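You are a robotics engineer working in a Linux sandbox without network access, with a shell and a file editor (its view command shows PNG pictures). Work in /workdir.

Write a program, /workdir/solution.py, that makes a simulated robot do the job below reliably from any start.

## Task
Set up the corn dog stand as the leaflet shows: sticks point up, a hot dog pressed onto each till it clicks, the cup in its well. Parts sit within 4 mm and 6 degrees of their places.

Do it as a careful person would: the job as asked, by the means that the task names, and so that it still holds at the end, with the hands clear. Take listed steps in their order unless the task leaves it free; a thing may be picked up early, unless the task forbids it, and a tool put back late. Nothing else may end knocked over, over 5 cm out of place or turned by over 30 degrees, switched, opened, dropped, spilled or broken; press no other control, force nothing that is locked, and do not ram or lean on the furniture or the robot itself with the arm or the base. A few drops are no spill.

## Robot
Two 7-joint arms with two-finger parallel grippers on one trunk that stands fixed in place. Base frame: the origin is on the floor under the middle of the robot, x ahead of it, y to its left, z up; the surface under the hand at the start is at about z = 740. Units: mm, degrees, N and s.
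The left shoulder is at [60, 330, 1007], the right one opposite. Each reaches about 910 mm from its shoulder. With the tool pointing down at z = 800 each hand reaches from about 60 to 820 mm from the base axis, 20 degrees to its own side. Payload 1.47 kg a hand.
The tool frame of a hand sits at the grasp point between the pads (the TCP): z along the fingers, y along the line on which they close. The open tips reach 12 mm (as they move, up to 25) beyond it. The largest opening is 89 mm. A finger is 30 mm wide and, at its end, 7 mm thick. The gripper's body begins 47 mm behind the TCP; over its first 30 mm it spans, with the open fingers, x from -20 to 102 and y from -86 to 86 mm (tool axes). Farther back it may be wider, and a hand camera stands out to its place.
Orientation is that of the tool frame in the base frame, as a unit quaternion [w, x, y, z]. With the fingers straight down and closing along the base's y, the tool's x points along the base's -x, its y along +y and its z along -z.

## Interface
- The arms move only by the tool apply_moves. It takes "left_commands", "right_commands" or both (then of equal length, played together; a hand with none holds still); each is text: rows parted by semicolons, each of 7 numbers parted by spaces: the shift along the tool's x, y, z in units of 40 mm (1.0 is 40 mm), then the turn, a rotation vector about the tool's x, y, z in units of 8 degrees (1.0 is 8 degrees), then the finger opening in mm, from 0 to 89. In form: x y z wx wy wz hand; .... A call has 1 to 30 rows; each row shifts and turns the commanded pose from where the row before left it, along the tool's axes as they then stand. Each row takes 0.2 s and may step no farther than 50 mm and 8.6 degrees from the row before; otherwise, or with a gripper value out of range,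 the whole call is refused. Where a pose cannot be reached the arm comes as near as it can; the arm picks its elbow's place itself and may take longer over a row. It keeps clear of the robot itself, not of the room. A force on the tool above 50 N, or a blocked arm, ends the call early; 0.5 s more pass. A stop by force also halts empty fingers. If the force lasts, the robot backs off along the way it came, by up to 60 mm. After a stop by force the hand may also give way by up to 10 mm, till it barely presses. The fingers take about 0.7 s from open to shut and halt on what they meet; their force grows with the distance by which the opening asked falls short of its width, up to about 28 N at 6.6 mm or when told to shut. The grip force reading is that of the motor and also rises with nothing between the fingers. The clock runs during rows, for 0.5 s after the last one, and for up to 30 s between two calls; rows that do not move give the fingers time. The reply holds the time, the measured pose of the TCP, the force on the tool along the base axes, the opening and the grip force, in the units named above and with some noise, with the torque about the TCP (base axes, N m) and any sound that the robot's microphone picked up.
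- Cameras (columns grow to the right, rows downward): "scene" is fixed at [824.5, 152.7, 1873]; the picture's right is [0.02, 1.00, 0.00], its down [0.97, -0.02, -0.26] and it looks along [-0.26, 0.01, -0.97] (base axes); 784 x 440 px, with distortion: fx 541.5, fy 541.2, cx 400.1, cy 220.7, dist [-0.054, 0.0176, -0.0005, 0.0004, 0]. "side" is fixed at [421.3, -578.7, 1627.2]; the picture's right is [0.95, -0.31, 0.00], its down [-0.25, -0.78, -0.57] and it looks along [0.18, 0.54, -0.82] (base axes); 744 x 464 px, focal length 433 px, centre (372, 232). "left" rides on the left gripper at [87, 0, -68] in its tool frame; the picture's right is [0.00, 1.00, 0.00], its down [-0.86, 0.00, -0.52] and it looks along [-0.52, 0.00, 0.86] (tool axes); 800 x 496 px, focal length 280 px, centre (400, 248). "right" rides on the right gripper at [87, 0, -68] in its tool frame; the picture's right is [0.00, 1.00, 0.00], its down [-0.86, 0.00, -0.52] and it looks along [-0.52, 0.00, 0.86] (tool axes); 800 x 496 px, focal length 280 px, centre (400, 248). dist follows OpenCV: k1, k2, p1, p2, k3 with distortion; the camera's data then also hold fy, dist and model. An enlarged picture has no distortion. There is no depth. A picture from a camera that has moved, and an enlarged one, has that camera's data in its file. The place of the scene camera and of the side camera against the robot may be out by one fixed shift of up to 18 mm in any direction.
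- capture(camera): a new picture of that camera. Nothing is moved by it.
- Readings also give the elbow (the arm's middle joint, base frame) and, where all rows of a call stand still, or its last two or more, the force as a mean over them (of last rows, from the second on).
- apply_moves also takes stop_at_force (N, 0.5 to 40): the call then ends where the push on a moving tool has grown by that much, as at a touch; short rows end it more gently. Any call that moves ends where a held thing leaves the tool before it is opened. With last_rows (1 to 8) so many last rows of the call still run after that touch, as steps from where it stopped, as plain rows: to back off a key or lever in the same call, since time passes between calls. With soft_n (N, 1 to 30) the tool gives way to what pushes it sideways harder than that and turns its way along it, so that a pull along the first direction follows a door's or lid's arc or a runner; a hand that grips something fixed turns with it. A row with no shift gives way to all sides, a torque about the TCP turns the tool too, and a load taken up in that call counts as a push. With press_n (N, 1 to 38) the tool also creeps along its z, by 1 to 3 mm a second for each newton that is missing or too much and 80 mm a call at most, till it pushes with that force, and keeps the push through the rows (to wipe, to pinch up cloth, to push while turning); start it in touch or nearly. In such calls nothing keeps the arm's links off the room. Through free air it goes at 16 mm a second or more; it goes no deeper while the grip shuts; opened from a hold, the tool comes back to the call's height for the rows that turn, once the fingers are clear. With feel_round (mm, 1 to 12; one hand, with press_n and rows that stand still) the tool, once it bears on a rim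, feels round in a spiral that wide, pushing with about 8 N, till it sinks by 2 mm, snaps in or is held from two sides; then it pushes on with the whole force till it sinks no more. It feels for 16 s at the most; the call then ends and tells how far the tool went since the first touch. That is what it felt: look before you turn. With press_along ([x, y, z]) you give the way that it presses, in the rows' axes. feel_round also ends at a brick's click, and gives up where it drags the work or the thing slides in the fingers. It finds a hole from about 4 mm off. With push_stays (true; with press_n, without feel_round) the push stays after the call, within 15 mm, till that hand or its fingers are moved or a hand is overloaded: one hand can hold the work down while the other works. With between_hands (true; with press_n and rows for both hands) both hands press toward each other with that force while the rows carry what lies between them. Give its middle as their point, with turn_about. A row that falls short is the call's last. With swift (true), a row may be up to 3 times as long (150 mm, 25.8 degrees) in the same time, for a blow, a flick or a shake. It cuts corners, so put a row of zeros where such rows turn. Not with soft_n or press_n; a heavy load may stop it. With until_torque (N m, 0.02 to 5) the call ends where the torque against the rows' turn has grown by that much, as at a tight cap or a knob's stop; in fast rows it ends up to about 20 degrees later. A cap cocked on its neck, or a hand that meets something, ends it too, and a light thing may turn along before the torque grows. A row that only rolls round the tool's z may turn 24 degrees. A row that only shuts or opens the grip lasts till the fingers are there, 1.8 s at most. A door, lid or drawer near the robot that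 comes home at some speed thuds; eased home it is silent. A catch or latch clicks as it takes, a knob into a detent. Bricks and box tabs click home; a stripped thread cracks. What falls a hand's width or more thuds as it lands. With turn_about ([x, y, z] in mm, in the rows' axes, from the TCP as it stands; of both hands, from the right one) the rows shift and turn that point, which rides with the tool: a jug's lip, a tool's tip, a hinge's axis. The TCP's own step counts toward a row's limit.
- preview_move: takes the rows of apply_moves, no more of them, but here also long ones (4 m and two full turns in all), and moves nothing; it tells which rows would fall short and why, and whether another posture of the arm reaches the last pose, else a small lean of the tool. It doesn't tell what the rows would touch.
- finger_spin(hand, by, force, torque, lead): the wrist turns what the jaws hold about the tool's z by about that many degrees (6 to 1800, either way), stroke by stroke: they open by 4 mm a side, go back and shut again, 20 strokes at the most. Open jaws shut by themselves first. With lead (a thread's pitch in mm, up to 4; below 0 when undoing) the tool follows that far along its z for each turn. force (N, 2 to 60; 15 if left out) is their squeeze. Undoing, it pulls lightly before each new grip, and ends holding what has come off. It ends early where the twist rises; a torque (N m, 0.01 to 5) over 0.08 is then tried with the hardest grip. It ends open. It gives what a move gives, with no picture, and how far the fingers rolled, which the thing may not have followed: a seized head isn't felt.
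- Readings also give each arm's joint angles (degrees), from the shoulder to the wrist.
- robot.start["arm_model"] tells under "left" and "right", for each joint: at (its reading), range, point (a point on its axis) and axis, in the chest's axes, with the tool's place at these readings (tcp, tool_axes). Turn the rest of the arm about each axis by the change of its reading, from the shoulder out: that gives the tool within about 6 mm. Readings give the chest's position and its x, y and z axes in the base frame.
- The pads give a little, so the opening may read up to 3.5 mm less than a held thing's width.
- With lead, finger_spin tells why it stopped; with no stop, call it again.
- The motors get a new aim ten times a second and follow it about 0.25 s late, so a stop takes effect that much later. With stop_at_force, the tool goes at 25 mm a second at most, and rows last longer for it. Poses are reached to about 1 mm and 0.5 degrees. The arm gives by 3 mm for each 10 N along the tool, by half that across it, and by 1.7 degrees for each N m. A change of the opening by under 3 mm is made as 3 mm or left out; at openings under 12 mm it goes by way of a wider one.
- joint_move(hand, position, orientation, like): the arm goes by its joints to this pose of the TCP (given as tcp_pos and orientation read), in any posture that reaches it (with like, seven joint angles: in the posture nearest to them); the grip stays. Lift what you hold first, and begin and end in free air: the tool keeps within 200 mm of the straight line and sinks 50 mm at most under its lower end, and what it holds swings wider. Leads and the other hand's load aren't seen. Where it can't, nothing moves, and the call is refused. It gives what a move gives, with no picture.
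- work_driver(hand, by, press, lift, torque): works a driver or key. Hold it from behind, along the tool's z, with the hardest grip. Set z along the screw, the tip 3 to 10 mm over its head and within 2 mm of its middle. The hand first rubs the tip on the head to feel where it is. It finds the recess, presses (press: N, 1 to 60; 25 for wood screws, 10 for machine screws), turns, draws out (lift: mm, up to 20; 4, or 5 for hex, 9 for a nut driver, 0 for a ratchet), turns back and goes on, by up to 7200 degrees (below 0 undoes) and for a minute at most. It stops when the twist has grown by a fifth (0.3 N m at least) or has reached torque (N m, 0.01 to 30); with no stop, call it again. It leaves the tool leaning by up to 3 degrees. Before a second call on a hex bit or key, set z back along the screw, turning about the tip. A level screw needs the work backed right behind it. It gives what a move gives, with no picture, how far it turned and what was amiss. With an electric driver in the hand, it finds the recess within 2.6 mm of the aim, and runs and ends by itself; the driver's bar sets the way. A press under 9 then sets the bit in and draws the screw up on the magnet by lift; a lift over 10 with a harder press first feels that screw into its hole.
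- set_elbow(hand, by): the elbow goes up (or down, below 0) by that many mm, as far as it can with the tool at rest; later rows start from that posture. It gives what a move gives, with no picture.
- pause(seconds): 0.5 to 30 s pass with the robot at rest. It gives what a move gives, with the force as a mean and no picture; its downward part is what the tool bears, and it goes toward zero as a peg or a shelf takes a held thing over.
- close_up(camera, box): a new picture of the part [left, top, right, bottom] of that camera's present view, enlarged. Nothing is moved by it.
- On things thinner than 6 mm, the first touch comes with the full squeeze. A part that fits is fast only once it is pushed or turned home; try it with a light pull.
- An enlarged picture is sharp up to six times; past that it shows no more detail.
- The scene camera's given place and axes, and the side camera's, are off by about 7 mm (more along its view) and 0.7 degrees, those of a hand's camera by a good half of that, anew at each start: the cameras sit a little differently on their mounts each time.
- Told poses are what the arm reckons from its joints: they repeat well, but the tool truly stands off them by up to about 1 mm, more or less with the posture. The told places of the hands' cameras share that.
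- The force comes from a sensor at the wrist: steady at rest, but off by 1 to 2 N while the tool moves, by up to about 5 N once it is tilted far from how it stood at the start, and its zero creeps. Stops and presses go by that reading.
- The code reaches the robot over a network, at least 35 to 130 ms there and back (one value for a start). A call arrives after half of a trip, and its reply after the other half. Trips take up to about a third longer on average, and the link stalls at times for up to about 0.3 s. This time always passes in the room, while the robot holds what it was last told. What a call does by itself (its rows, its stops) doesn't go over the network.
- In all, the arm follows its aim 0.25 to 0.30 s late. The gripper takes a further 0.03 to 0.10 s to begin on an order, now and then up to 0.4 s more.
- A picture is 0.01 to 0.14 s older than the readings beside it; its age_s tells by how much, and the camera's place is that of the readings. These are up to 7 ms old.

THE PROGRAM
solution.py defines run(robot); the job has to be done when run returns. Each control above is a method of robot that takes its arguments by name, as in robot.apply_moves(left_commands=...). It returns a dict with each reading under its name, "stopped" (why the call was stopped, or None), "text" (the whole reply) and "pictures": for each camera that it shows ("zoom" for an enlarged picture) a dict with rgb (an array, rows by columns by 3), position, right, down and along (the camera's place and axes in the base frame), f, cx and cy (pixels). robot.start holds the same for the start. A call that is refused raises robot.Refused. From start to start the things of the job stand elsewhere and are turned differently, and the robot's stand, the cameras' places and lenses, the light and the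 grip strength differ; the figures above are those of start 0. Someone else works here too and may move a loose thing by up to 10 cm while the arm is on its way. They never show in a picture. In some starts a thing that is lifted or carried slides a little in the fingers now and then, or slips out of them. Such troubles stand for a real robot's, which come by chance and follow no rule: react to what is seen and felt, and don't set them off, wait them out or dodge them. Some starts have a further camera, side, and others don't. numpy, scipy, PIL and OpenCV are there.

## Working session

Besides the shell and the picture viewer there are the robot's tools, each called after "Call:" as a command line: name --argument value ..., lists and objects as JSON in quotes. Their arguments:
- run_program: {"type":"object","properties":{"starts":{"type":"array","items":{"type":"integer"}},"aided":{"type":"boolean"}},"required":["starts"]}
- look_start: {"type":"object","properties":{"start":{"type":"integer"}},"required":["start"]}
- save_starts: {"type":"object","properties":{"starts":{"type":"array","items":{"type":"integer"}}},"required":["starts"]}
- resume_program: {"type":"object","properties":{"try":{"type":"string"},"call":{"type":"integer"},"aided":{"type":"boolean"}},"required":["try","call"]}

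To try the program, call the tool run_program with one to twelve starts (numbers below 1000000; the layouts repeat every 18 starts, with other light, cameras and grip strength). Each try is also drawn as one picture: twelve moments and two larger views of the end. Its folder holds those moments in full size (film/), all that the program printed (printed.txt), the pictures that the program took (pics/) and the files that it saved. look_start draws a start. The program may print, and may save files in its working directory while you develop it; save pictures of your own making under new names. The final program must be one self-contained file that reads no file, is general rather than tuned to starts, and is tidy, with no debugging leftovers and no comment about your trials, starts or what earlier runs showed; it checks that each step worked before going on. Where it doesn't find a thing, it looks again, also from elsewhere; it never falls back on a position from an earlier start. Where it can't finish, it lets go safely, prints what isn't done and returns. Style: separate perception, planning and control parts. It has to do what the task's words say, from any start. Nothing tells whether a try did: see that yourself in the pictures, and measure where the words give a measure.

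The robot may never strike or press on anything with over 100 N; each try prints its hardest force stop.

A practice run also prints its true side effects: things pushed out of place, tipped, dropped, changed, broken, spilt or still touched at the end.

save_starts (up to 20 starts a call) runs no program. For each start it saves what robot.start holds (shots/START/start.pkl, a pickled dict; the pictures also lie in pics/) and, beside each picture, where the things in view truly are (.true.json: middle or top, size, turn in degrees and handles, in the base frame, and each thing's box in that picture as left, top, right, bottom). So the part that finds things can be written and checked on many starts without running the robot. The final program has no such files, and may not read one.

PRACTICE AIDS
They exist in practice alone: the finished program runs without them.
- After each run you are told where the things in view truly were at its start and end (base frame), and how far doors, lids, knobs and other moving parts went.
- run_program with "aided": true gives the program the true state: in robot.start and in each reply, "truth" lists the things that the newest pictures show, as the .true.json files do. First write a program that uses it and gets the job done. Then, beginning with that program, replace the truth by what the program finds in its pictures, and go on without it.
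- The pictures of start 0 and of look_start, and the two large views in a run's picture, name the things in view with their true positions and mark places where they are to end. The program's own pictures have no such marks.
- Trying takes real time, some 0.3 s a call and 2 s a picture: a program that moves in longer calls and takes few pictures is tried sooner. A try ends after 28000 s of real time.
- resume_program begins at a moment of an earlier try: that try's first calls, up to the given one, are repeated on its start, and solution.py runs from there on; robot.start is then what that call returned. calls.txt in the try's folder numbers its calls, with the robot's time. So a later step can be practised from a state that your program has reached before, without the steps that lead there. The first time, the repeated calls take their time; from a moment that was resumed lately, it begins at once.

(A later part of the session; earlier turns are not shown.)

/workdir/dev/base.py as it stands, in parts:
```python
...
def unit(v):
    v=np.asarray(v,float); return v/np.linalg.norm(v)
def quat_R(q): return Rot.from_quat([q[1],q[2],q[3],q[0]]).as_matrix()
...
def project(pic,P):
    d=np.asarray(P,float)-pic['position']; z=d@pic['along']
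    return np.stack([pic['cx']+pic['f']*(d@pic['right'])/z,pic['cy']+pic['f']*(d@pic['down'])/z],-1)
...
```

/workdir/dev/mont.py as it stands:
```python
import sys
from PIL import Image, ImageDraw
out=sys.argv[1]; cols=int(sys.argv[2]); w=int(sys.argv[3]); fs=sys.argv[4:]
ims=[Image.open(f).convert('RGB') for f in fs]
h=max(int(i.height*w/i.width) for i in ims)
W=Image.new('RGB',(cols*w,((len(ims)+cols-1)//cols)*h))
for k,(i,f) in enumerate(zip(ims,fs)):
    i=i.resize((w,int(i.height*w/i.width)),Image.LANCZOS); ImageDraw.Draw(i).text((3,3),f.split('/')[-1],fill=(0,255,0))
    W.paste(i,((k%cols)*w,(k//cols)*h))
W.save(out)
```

Call:
run_program --starts '[0]'

```text
start 0: the program ran to its end; ended at 15 s after 29 calls; force stops 0; side effects: none; picture: runs/003_start0/film.png
truly, at the start (base frame, mm): skewer block middle [615.0, 90.0, 758.0], turned -15.0 degrees; pointed stick middle [577.0, 349.0, 761.0], turned 170.0 degrees; pointed stick middle [619.0, 342.0, 761.0], turned 170.0 degrees; pointed stick middle [661.0, 334.0, 761.0], turned 170.0 degrees; pointed stick middle [703.0, 326.0, 761.0], turned 170.0 degrees; pointed stick middle [746.0, 318.0, 761.0], turned 170.0 degrees; pointed stick middle [788.0, 310.0, 761.0], turned 170.0 degrees; dipping cup middle [485.0, -142.0, 805.0], turned 123.0 degrees; hot dog middle [466.0, -344.0, 760.0], turned -165.0 degrees; hot dog middle [508.0, -334.0, 760.0], turned -165.0 degrees; hot dog middle [550.0, -325.0, 760.0], turned -165.0 degrees; hot dog middle [592.0, -315.0, 760.0], turned -165.0 degrees; hot dog middle [633.0, -306.0, 760.0], turned -165.0 degrees; hot dog middle [675.0, -296.0, 760.0], turned -165.0 degrees; ribbed board middle [571.0, -320.0, 750.0], turned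 -77.0 degrees
truly, at the end (base frame, mm): skewer block middle [615.0, 90.0, 758.0], turned -15.0 degrees; pointed stick middle [577.0, 349.0, 761.0], turned 170.0 degrees; pointed stick middle [619.0, 342.0, 761.0], turned 170.0 degrees; pointed stick middle [661.0, 334.0, 761.0], turned 170.0 degrees; pointed stick middle [703.0, 326.0, 761.0], turned 170.0 degrees; pointed stick middle [746.0, 318.0, 761.0], turned 170.0 degrees; pointed stick middle [788.0, 310.0, 761.0], turned 170.0 degrees; dipping cup middle [485.0, -142.0, 805.0], turned 123.0 degrees; hot dog middle [466.0, -344.0, 760.0], turned -165.0 degrees; hot dog middle [508.0, -334.0, 760.0], turned -165.0 degrees; hot dog middle [550.0, -325.0, 760.0], turned -165.0 degrees; hot dog middle [592.0, -315.0, 760.0], turned -165.0 degrees; hot dog middle [633.0, -306.0, 760.0], turned -165.0 degrees; hot dog middle [675.0, -296.0, 760.0], turned -165.0 degrees; stick rest middle [682.0, 330.0, 751.0], turned -101.0 degrees; ribbed board middle [571.0, -320.0, 750.0], turned -77.0 degrees
e: [0.01, 0.0, 0.01]
right_width: 88.7
right_grasp_force: 0.2
right_joint angles: [54.6, 8.6, -30.1, 102.4, 4.6, 70.2, -156.8]
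right_elbow: [133.1, -273.1, 1289.8]
chest position: [0.1, -0.0, 1007.0]
chest axes: [[1.0, 0.0001, 0.0], [-0.0001, 1.0, 0.0], [0.0, 0.0, 1.0]]
jmove left [ 520.  250. 1000.] err [0.6 0.  0.3] 0.15 None [-29.3   6.7  14.8 117.5  55.1  83.   54.4] [-28.0, 6.8, 13.5, 117.2, 55.0, 83.2, 54.4] 3.8 real 3.1
real 1.9148671627044678 1.7558670043945312
move right [ 520. -100. 1000.] err [-0.1 -0.1  0.2] 0.11 None [54.6, 8.4, -30.1, 102.6, 4.5, 70.1, -156.8] [-0.2, -0.2, 0.2] 5.6 0.0 [] 5.4
time: 5.4
left_tcp_pos: [520.2, 250.2, 1000.3]
left_orientation: [0.347, 0.616, 0.615, -0.349]
left_force: [-1.0, -0.3, 0.0]
left_ft_torque: [0.02, -0.07, 0.13]
left_width: 88.7
left_grasp_force: 0.0
left_joint angles: [-28.1, 6.8, 13.6, 117.3, 55.1, 83.2, 54.4]
left_elbow: [140.9, 359.2, 1292.0]
right_tcp_pos: [519.9, -100.1, 1000.2]
right_orientation: [0.0, 0.0, 1.0, 0.001]
right_force: [-0.2, -0.2, 0.2]
right_ft_torque: [0.03, -0.03, 0.0]
right_width: 5.6
right_grasp_force: 0.0
right_joint angles: [54.6, 8.4, -30.1, 102.6, 4.5, 70.1, -156.8]
right_elbow: [132.0, -274.0, 1289.9]
right joints allow a turn about the tool's z of: [360.0, -20.0]
chest position: [0.1, -0.0, 1007.0]
chest axes: [[1.0, 0.0, 0.0], [0.0, 1.0, 0.0], [0.0, 0.0, 1.0]]
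real 1.928344964981079 1.2210969924926758
jmove right [ 520. -100. 1000.] err [-0.1 -0.1  0. ] 0.08 None [ 60.9   9.1 -37.  102.5   5.8  70.3 -67.7] [57.0, 8.7, -32.7, 102.5, 5.0, 70.3, -67.0] 8.2 real 4.2
real 1.6571447849273682 1.360192060470581
move right [ 520. -100. 1000.] err [-0.1 -0.1  0.1] 0.00 None [57.0, 8.7, -32.6, 102.5, 5.0, 70.3, -67.1] [0.0, -0.1, -0.2] 19.6 0.0 [] 9.4
real 1.4587702751159668 1.1936674118041992
move right [ 520. -100. 1000.] err [-0.1 -0.1  0.1] 0.00 None [57.0, 8.7, -32.7, 102.5, 5.0, 70.3, -67.1] [-0.2, -0.1, -0.1] 31.7 0.1 [] 10.8
real 1.9298133850097656 1.1886405944824219
move right [ 520. -100. 1000.] err [-0.1 -0.1  0.1] 0.00 None [57.0, 8.7, -32.7, 102.5, 5.0, 70.3, -67.1] [-0.1, 0.0, -0.1] 57.6 0.0 [] 12.4
real 1.4368207454681396 1.1560585498809814
move right [ 520. -100. 1000.] err [-0.1  0.8  0.1] 0.00 None [57.0, 8.8, -32.6, 102.4, 5.0, 70.3, -67.0] [-0.1, -0.1, 0.1] 88.4 0.0 [] 14.0
real 1.3557939529418945 1.2609121799468994
right hand would fall short: row 1 (row 1: the arm is stretched; short by 130.0 mm and 0.0 degrees; no clear posture reaches the last pose from here)
```

```bash
cd /workdir; cat > dev/grid.py <<'E'
exec(open('/workdir/dev/base.py').read())
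import sys
def ortho(name,ax,rng,sc=4,hand='right'):
    d=pickle.load(open(name+'.pkl','rb')); pic=d['pic']; p=np.array(d['last'][hand+'_tcp_pos']); R=quat_R(d['last'][hand+'_orientation'])
    a=np.arange(rng[0],rng[1],1/sc); z=np.arange(rng[2],rng[3],1/sc); A,Z=np.meshgrid(a,z)
    P=p+A[...,None]*R[:,ax]+Z[...,None]*R[:,2]; uv=project(pic,P).astype(np.float32)
    im=cv2.remap(pic['rgb'],uv[...,0],uv[...,1],cv2.INTER_CUBIC); im=(255*(im/255.)**0.6).astype(np.uint8)
    for v in range(rng[0],rng[1],20):
        cv2.line(im,((v-rng[0])*sc,0),((v-rng[0])*sc,9999),(0,255,0) if v else (255,0,0),1); cv2.putText(im,str(v),((v-rng[0])*sc+2,12),0,0.4,(255,255,0))
    for v in range(rng[2],rng[3],20):
        cv2.line(im,(0,(v-rng[2])*sc),(9999,(v-rng[2])*sc),(0,255,0) if v else (255,0,0),1); cv2.putText(im,str(v),(2,(v-rng[2])*sc+12),0,0.4,(255,255,0))
    return im
r='runs/003_start0/'
rows=[np.hstack([ortho(r+'side6',0,(-100,140,-160,40),3),ortho(r+'front6',1,(-120,120,-160,40),3)]),np.hstack([ortho(r+'front32',1,(-120,120,-160,40),3),ortho(r+'front89',1,(-120,120,-160,40),3)])]
cv2.imwrite('/tmp/m.png',np.vstack(rows)[...,::-1])
E
python3 dev/grid.py; cd runs/003_start0;  python3 ../../dev/mont.py /tmp/m2.png 2 700 own6.png own32.png side6_w.png sidecam.png
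```

```text
(no output)
```

View /tmp/m.png

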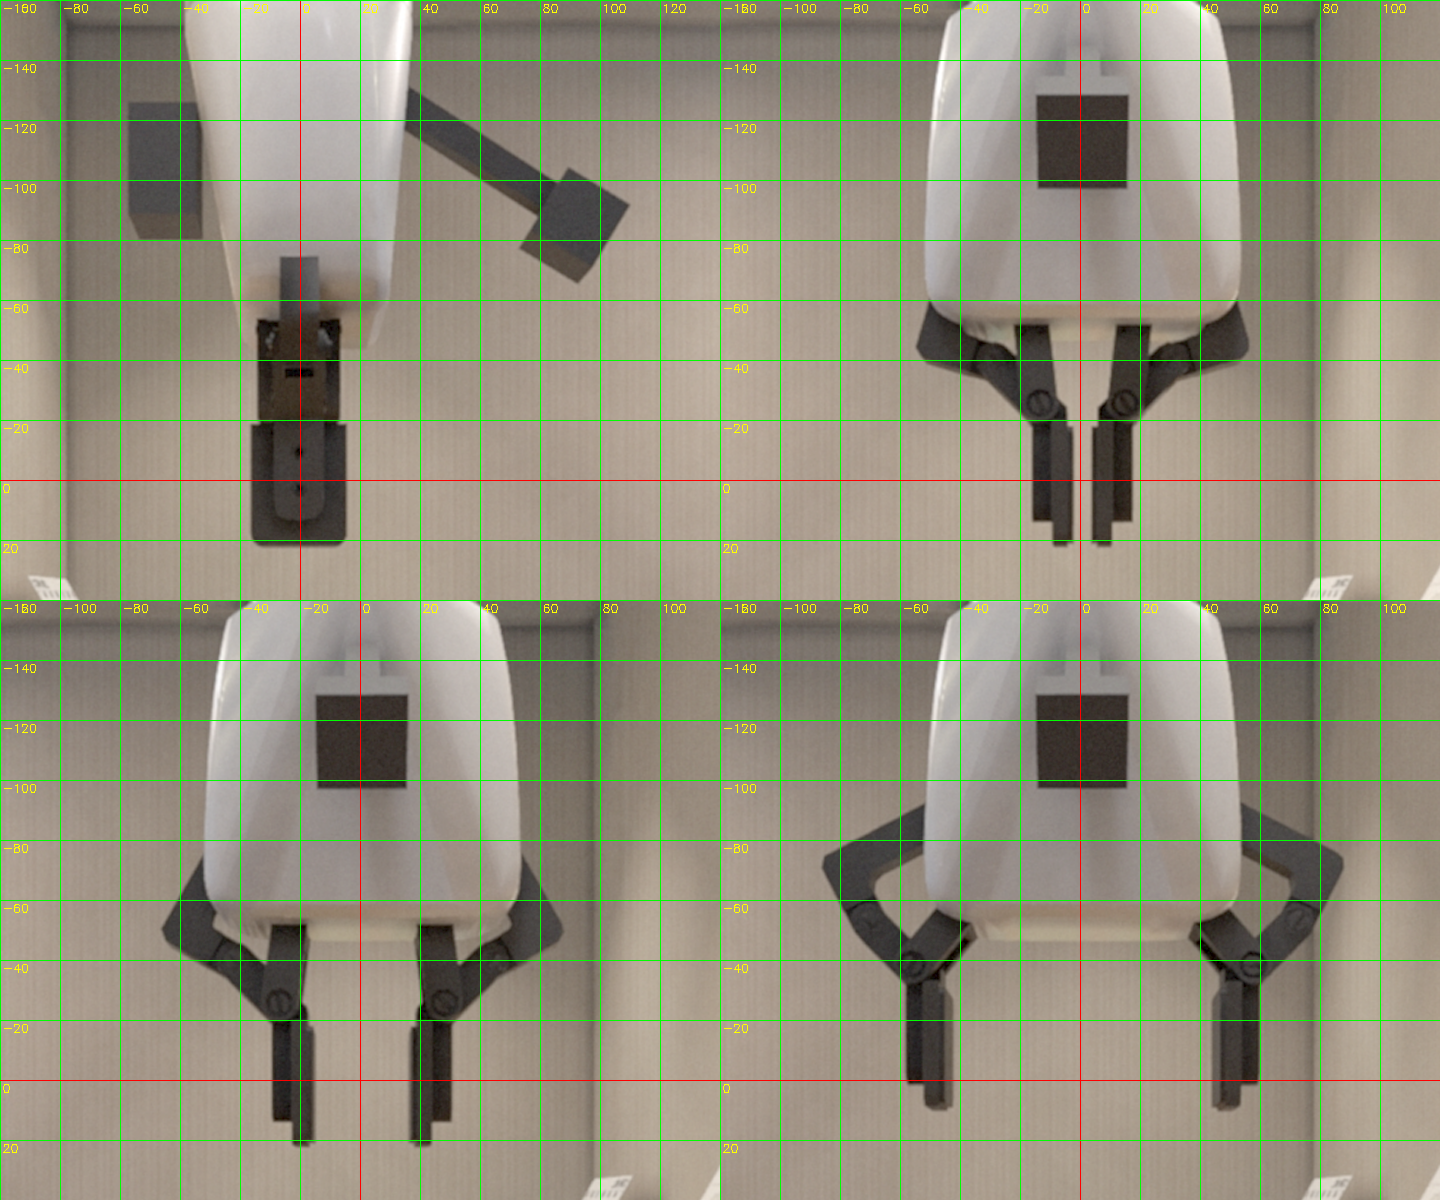

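View /tmp/m2.png

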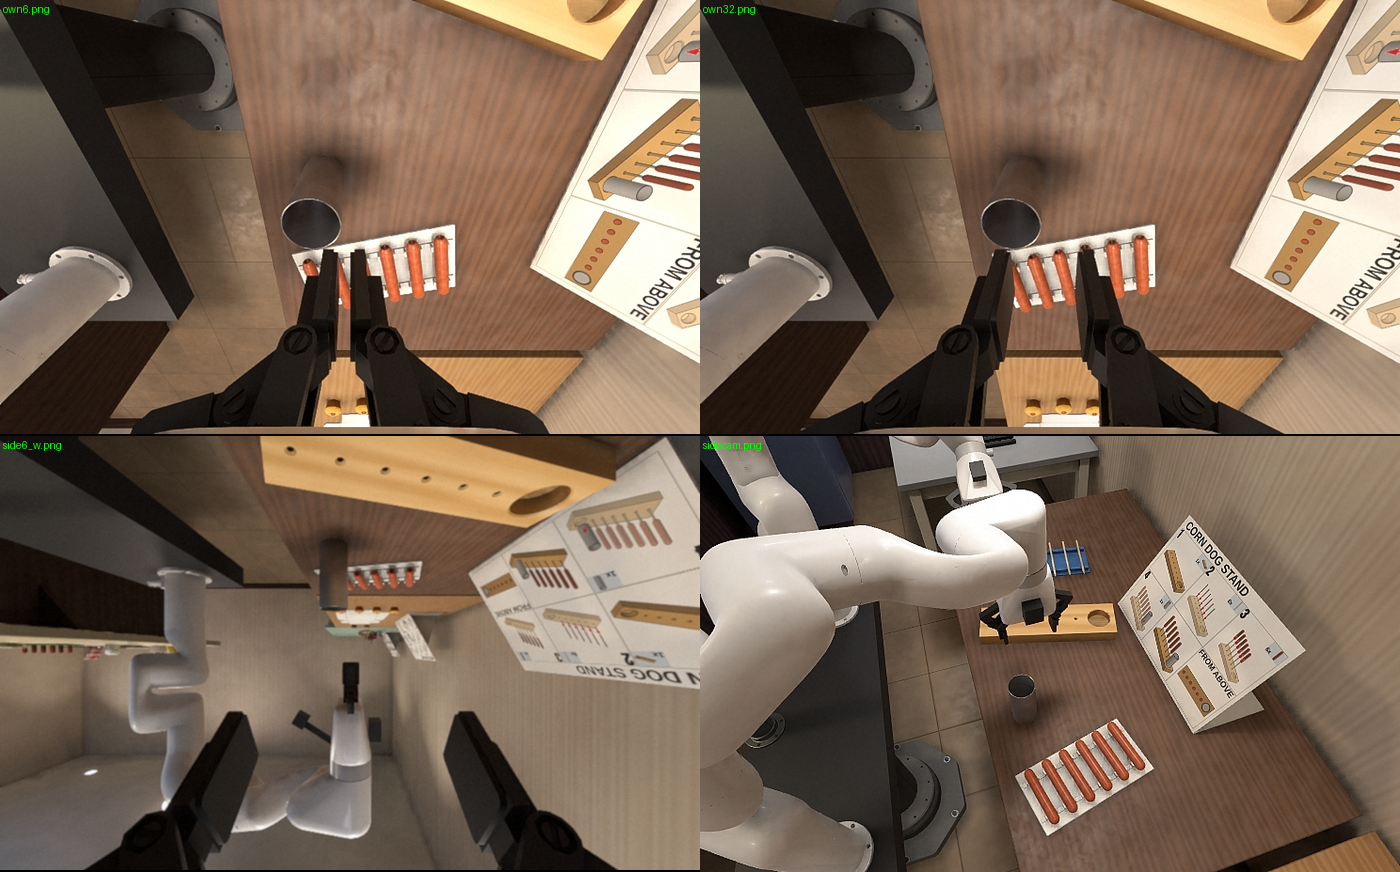

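```bash
cd /workdir; cat > dev/t2.py <<'E'
exec(open('dev/base.py').read())
np.set_printoptions(precision=2,suppress=True,linewidth=150)
tiles=[]
for s in range(18):
    st=pickle.load(open(f'shots/{s}/start.pkl','rb'))
    for h in ('left','right'):
        pic=st['pictures'][h]; p=np.array(st[h+'_tcp_pos']); R=quat_R(st[h+'_orientation'])
        C=R.T@np.column_stack([pic['right'],pic['down'],pic['along']])
        print(s,h,R.T@(pic['position']-p),np.degrees(Rot.from_matrix(C).as_rotvec()),st[h+'_width'],pic['f'],pic['cx'])
        if s<12:
            t=np.hstack([pic['rgb'][290:390,235:305],pic['rgb'][290:390,495:565]]); t=(255*(t/255.)**0.6).astype(np.uint8)
            t=cv2.resize(t,None,fx=2,fy=2,interpolation=cv2.INTER_CUBIC); t[40,:]=(0,255,0); t[:,70]=(0,255,0); t[:,210]=(0,255,0); tiles.append(t)
cv2.imwrite('/tmp/m.png',np.vstack([np.hstack(tiles[i*6:i*6+6]) for i in range(4)])[...,::-1])
E
python3 dev/t2.py | head -24
```

```text
0 left [ 87.   -0.7 -67.7] [-24.47 -24.4   87.61] 88.7 279.9 400.0
0 right [ 86.3    1.13 -68.9 ] [-24.49 -24.39  87.56] 88.7 279.9 400.0
1 left [ 86.3    0.84 -67.9 ] [-24.45 -24.44  87.61] 88.8 279.9 400.0
1 right [ 86.16  -0.76 -68.67] [-24.44 -24.39  87.63] 88.8 279.9 400.0
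2 left [ 87.64  -0.3  -67.52] [-24.39 -24.45  87.71] 88.8 279.9 400.0
2 right [ 85.86   0.63 -68.77] [-24.33 -24.4   87.67] 88.8 279.9 400.0
3 left [ 87.1   0.7 -67.8] [-24.44 -24.38  87.56] 88.8 279.9 400.0
3 right [ 85.5   -0.67 -68.7 ] [-24.43 -24.43  87.5 ] 88.8 279.9 400.0
4 left [ 87.14   0.76 -68.03] [-24.4  -24.28  87.53] 88.8 279.9 400.0
4 right [ 85.3  -0.6 -68.9] [-24.39 -24.35  87.57] 88.8 279.9 400.0
5 left [ 87.8   0.5 -67.7] [-24.42 -24.34  87.58] 88.7 279.9 400.0
5 right [ 85.47   0.22 -68.57] [-24.34 -24.34  87.52] 88.7 279.9 400.0
6 left [ 86.96  -0.7  -67.87] [-24.38 -24.39  87.61] 88.8 279.9 400.0
6 right [ 86.56   0.8  -68.57] [-24.42 -24.43  87.56] 88.8 279.9 400.0
7 left [ 85.5   0.2 -67.6] [-24.38 -24.42  87.58] 88.8 279.9 400.0
7 right [ 87.16  -1.   -68.77] [-24.38 -24.42  87.59] 88.8 279.9 400.0
8 left [ 86.4   -0.53 -67.7 ] [-24.49 -24.43  87.64] 88.8 279.9 400.0
8 right [ 87.2   0.6 -68.2] [-24.51 -24.37  87.62] 88.8 279.9 400.0
9 left [ 86.2   1.1 -67.8] [-24.36 -24.39  87.59] 88.7 279.9 400.0
9 right [ 85.8   -1.23 -69.2 ] [-24.36 -24.41  87.58] 88.7 279.9 400.0
10 left [ 86.9    0.36 -67.8 ] [-24.51 -24.53  87.56] 88.8 279.9 400.0
10 right [ 86.08  -0.12 -68.66] [-24.43 -24.61  87.6 ] 88.8 279.9 400.0
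11 left [ 86.9    1.04 -68.1 ] [-24.24 -24.43  87.67] 88.9 279.9 400.0
11 right [ 85.5   -0.67 -68.7 ] [-24.33 -24.49  87.66] 88.9 279.9 400.0
```

View /tmp/m.png

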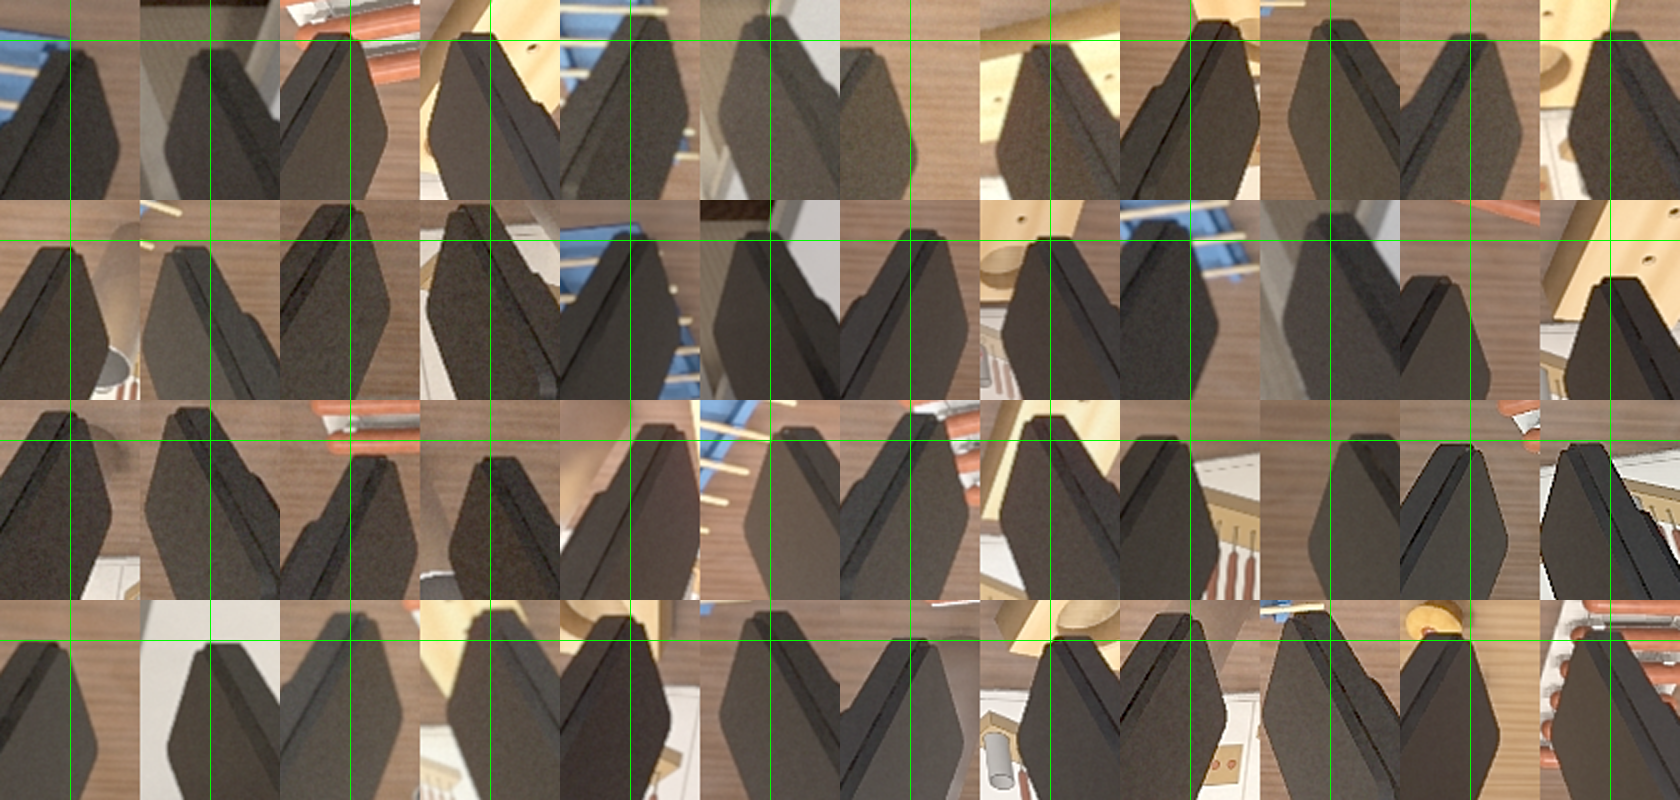

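```bash
cd /workdir; cat > dev/t3.py <<'E'
exec(open('dev/base.py').read())
np.set_printoptions(precision=2,suppress=True,linewidth=150)
for f,h in [('002_start0/r1','right'),('002_start0/r2','right'),('002_start0/r3','right'),('003_start0/own6','right'),('002_start0/l1','left'),('002_start0/l2','left'),('003_start0/side6_w','left')]:
    d=pickle.load(open(f'runs/{f}.pkl','rb')); pic=d['pic']; st=d['last']
    p=np.array(st[h+'_tcp_pos']); R=quat_R(st[h+'_orientation'])
    C=R.T@np.column_stack([pic['right'],pic['down'],pic['along']])
    print(f,R.T@(pic['position']-p),np.degrees(Rot.from_matrix(C).as_rotvec()), st[h+'_orientation'])
# leaflet corners from start 0 pictures by triangulation
def ray(pic,uv):
    x=np.array([[[ (uv[0]-pic['cx'])/pic['f'],(uv[1]-pic['cy'])/pic.get('fy',pic['f'])]]])
    if 'dist' in pic: x=cv2.undistortPoints(x,np.eye(3),np.array(pic['dist']))
    return unit(pic['along']+x[0,0,0]*pic['right']+x[0,0,1]*pic['down'])
def onz(pic,uv,z):
    r=ray(pic,uv); return pic['position']+r*(z-pic['position'][2])/r[2]
def tri(obs):
    A=0;b=0
    for pic,uv in obs:
        r=ray(pic,uv); M=np.eye(3)-np.outer(r,r); A=A+M; b=b+M@pic['position']
    return np.linalg.solve(A,b)
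st=pickle.load(open('shots/0/start.pkl','rb'))['pictures']
print(onz(st['scene'],(174,374),740),onz(st['scene'],(380,364),740),onz(st['side'],(444,175),740),onz(st['side'],(527,316),740),onz(st['side'],(599,292),740))
zr=pickle.load(open('runs/002_start0/leaf_r.pkl','rb'))['pic']
print(tri([(zr,(646,487)),(st['side'],(521,81))]),tri([(zr,(610,47)),(st['side'],(444,175))]),tri([(zr,(61,54)),(st['side'],(527,316))]))
for s,pts in {1:[(1060-800,222),(1177-800,93),(997-800,181)],2:[(408,383),(568,251)],3:[(1061-800,205),(1189-800,116)],4:[(258,230),(350,98)],5:[(1057-800,210),(1169-800,85)],6:[(449,96),(519,199)],7:[(329,109),(493,152)],8:[(430,93),(524,192)],9:[(424,190),(506,243)],10:[(368,346),(532,280)],11:[(395,130),(511,220)],12:[(303,392),(511,338)],13:[(454,342),(578,227)],14:[(229,266),(330,118)],15:[(392,379),(574,368)],16:[(427,388),(512,222)],17:[(408,88),(567,187)]}.items():
    p=pickle.load(open(f'shots/{s}/start.pkl','rb'))['pictures']['scene']
    print(s,[np.round(onz(p,uv,740)[:2]) for uv in pts])
E
python3 dev/t3.py
```

```text
002_start0/r1 [ 86.7    0.8  -68.47] [-24.5  -24.47  87.55] [0.145, 0.001, 0.989, -0.001]
002_start0/r2 [ 85.38   0.15 -68.96] [-24.34 -24.45  87.69] [0.079, -0.464, 0.882, 0.001]
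002_start0/r3 [ 87.3    0.24 -68.31] [-24.45 -24.35  87.61] [-0.092, 0.605, 0.783, 0.114]
003_start0/own6 [ 87.6    0.18 -68.6 ] [-24.41 -24.39  87.57] [0.0, 0.708, 0.707, 0.0]
002_start0/l1 [ 87.4  -0.4 -67.6] [-24.47 -24.42  87.58] [0.0, 0.0, 1.0, 0.0]
002_start0/l2 [ 87.    -0.34 -67.9 ] [-24.43 -24.48  87.5 ] [0.0, 0.001, 1.0, 0.001]
003_start0/side6_w [ 86.26  -0.7  -67.14] [-24.49 -24.33  87.61] [0.347, 0.616, 0.615, -0.349]
[ 838.34 -308.89  740.  ] [825.56 111.81 740.  ] [858.54 131.78 740.  ] [ 866.72 -308.5   740.  ] [1052.24 -306.66  740.  ]
[1009.18  124.19 1006.46] [851.42 121.32 738.22] [ 855.   -314.46  743.08]
1 [array([884., 196.]), array([ 910., -232.]), array([1070.,  216.])]
2 [array([ 769., -201.]), array([730., 217.])]
3 [array([757., 129.]), array([ 781., -294.])]
4 [array([882., 202.]), array([ 881., -211.])]
5 [array([750., 235.]), array([ 783., -173.])]
6 [array([875., 231.]), array([ 888., -190.])]
7 [array([870., 213.]), array([ 859., -216.])]
8 [array([694., 399.]), array([778., -17.])]
9 [array([863.,  39.]), array([ 884., -382.])]
10 [array([ 729., -135.]), array([763., 286.])]
11 [array([742., 230.]), array([ 795., -175.])]
12 [array([ 762., -197.]), array([744., 231.])]
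13 [array([ 781., -114.]), array([751., 308.])]
14 [array([894., 121.]), array([ 894., -307.])]
15 [array([ 926., -170.]), array([908., 253.])]
16 [array([ 801., -141.]), array([755., 284.])]
17 [array([794., 138.]), array([ 798., -289.])]
```

```bash
cd /workdir; cat > dev/t4.py <<'E'
exec(open('dev/base.py').read())
def top(pic,c,yaw,z,rng,sc):
    a=np.arange(rng[0],rng[1],1/sc); b=np.arange(rng[2],rng[3],1/sc); A,B=np.meshgrid(a,b); y=np.radians(yaw)
    P=np.stack([c[0]+A*np.cos(y)+B*np.sin(y),c[1]+A*np.sin(y)-B*np.cos(y),A*0+z],-1); uv=project(pic,P).astype(np.float32)
    im=cv2.remap(pic['rgb'],uv[...,0],uv[...,1],cv2.INTER_CUBIC)
    for v in range(rng[0],rng[1],20):
        cv2.line(im,((v-rng[0])*sc,0),((v-rng[0])*sc,9999),(0,255,0) if v else (255,0,0),1); cv2.putText(im,str(v),((v-rng[0])*sc+2,12),0,0.4,(255,255,0))
    for v in range(rng[2],rng[3],20):
        cv2.line(im,(0,(v-rng[2])*sc),(9999,(v-rng[2])*sc),(0,255,0) if v else (255,0,0),1); cv2.putText(im,str(v),(2,(v-rng[2])*sc+12),0,0.4,(255,255,0))
    return im
L=lambda f:pickle.load(open(f'runs/{f}.pkl','rb'))['pic']
ims=[top(L('002_start0/r1'),(615,90),-15,776,(-200,200,-60,60),3),top(L('002_start0/l1'),(682,330),-11,758,(-200,200,-80,80),3),top(L('002_start0/r3'),(571,-320),13,758,(-200,200,-80,80),3)]
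cv2.imwrite('/tmp/m.png',np.vstack(ims)[...,::-1])
E
python3 dev/t4.py
```

```text
(no output)
```

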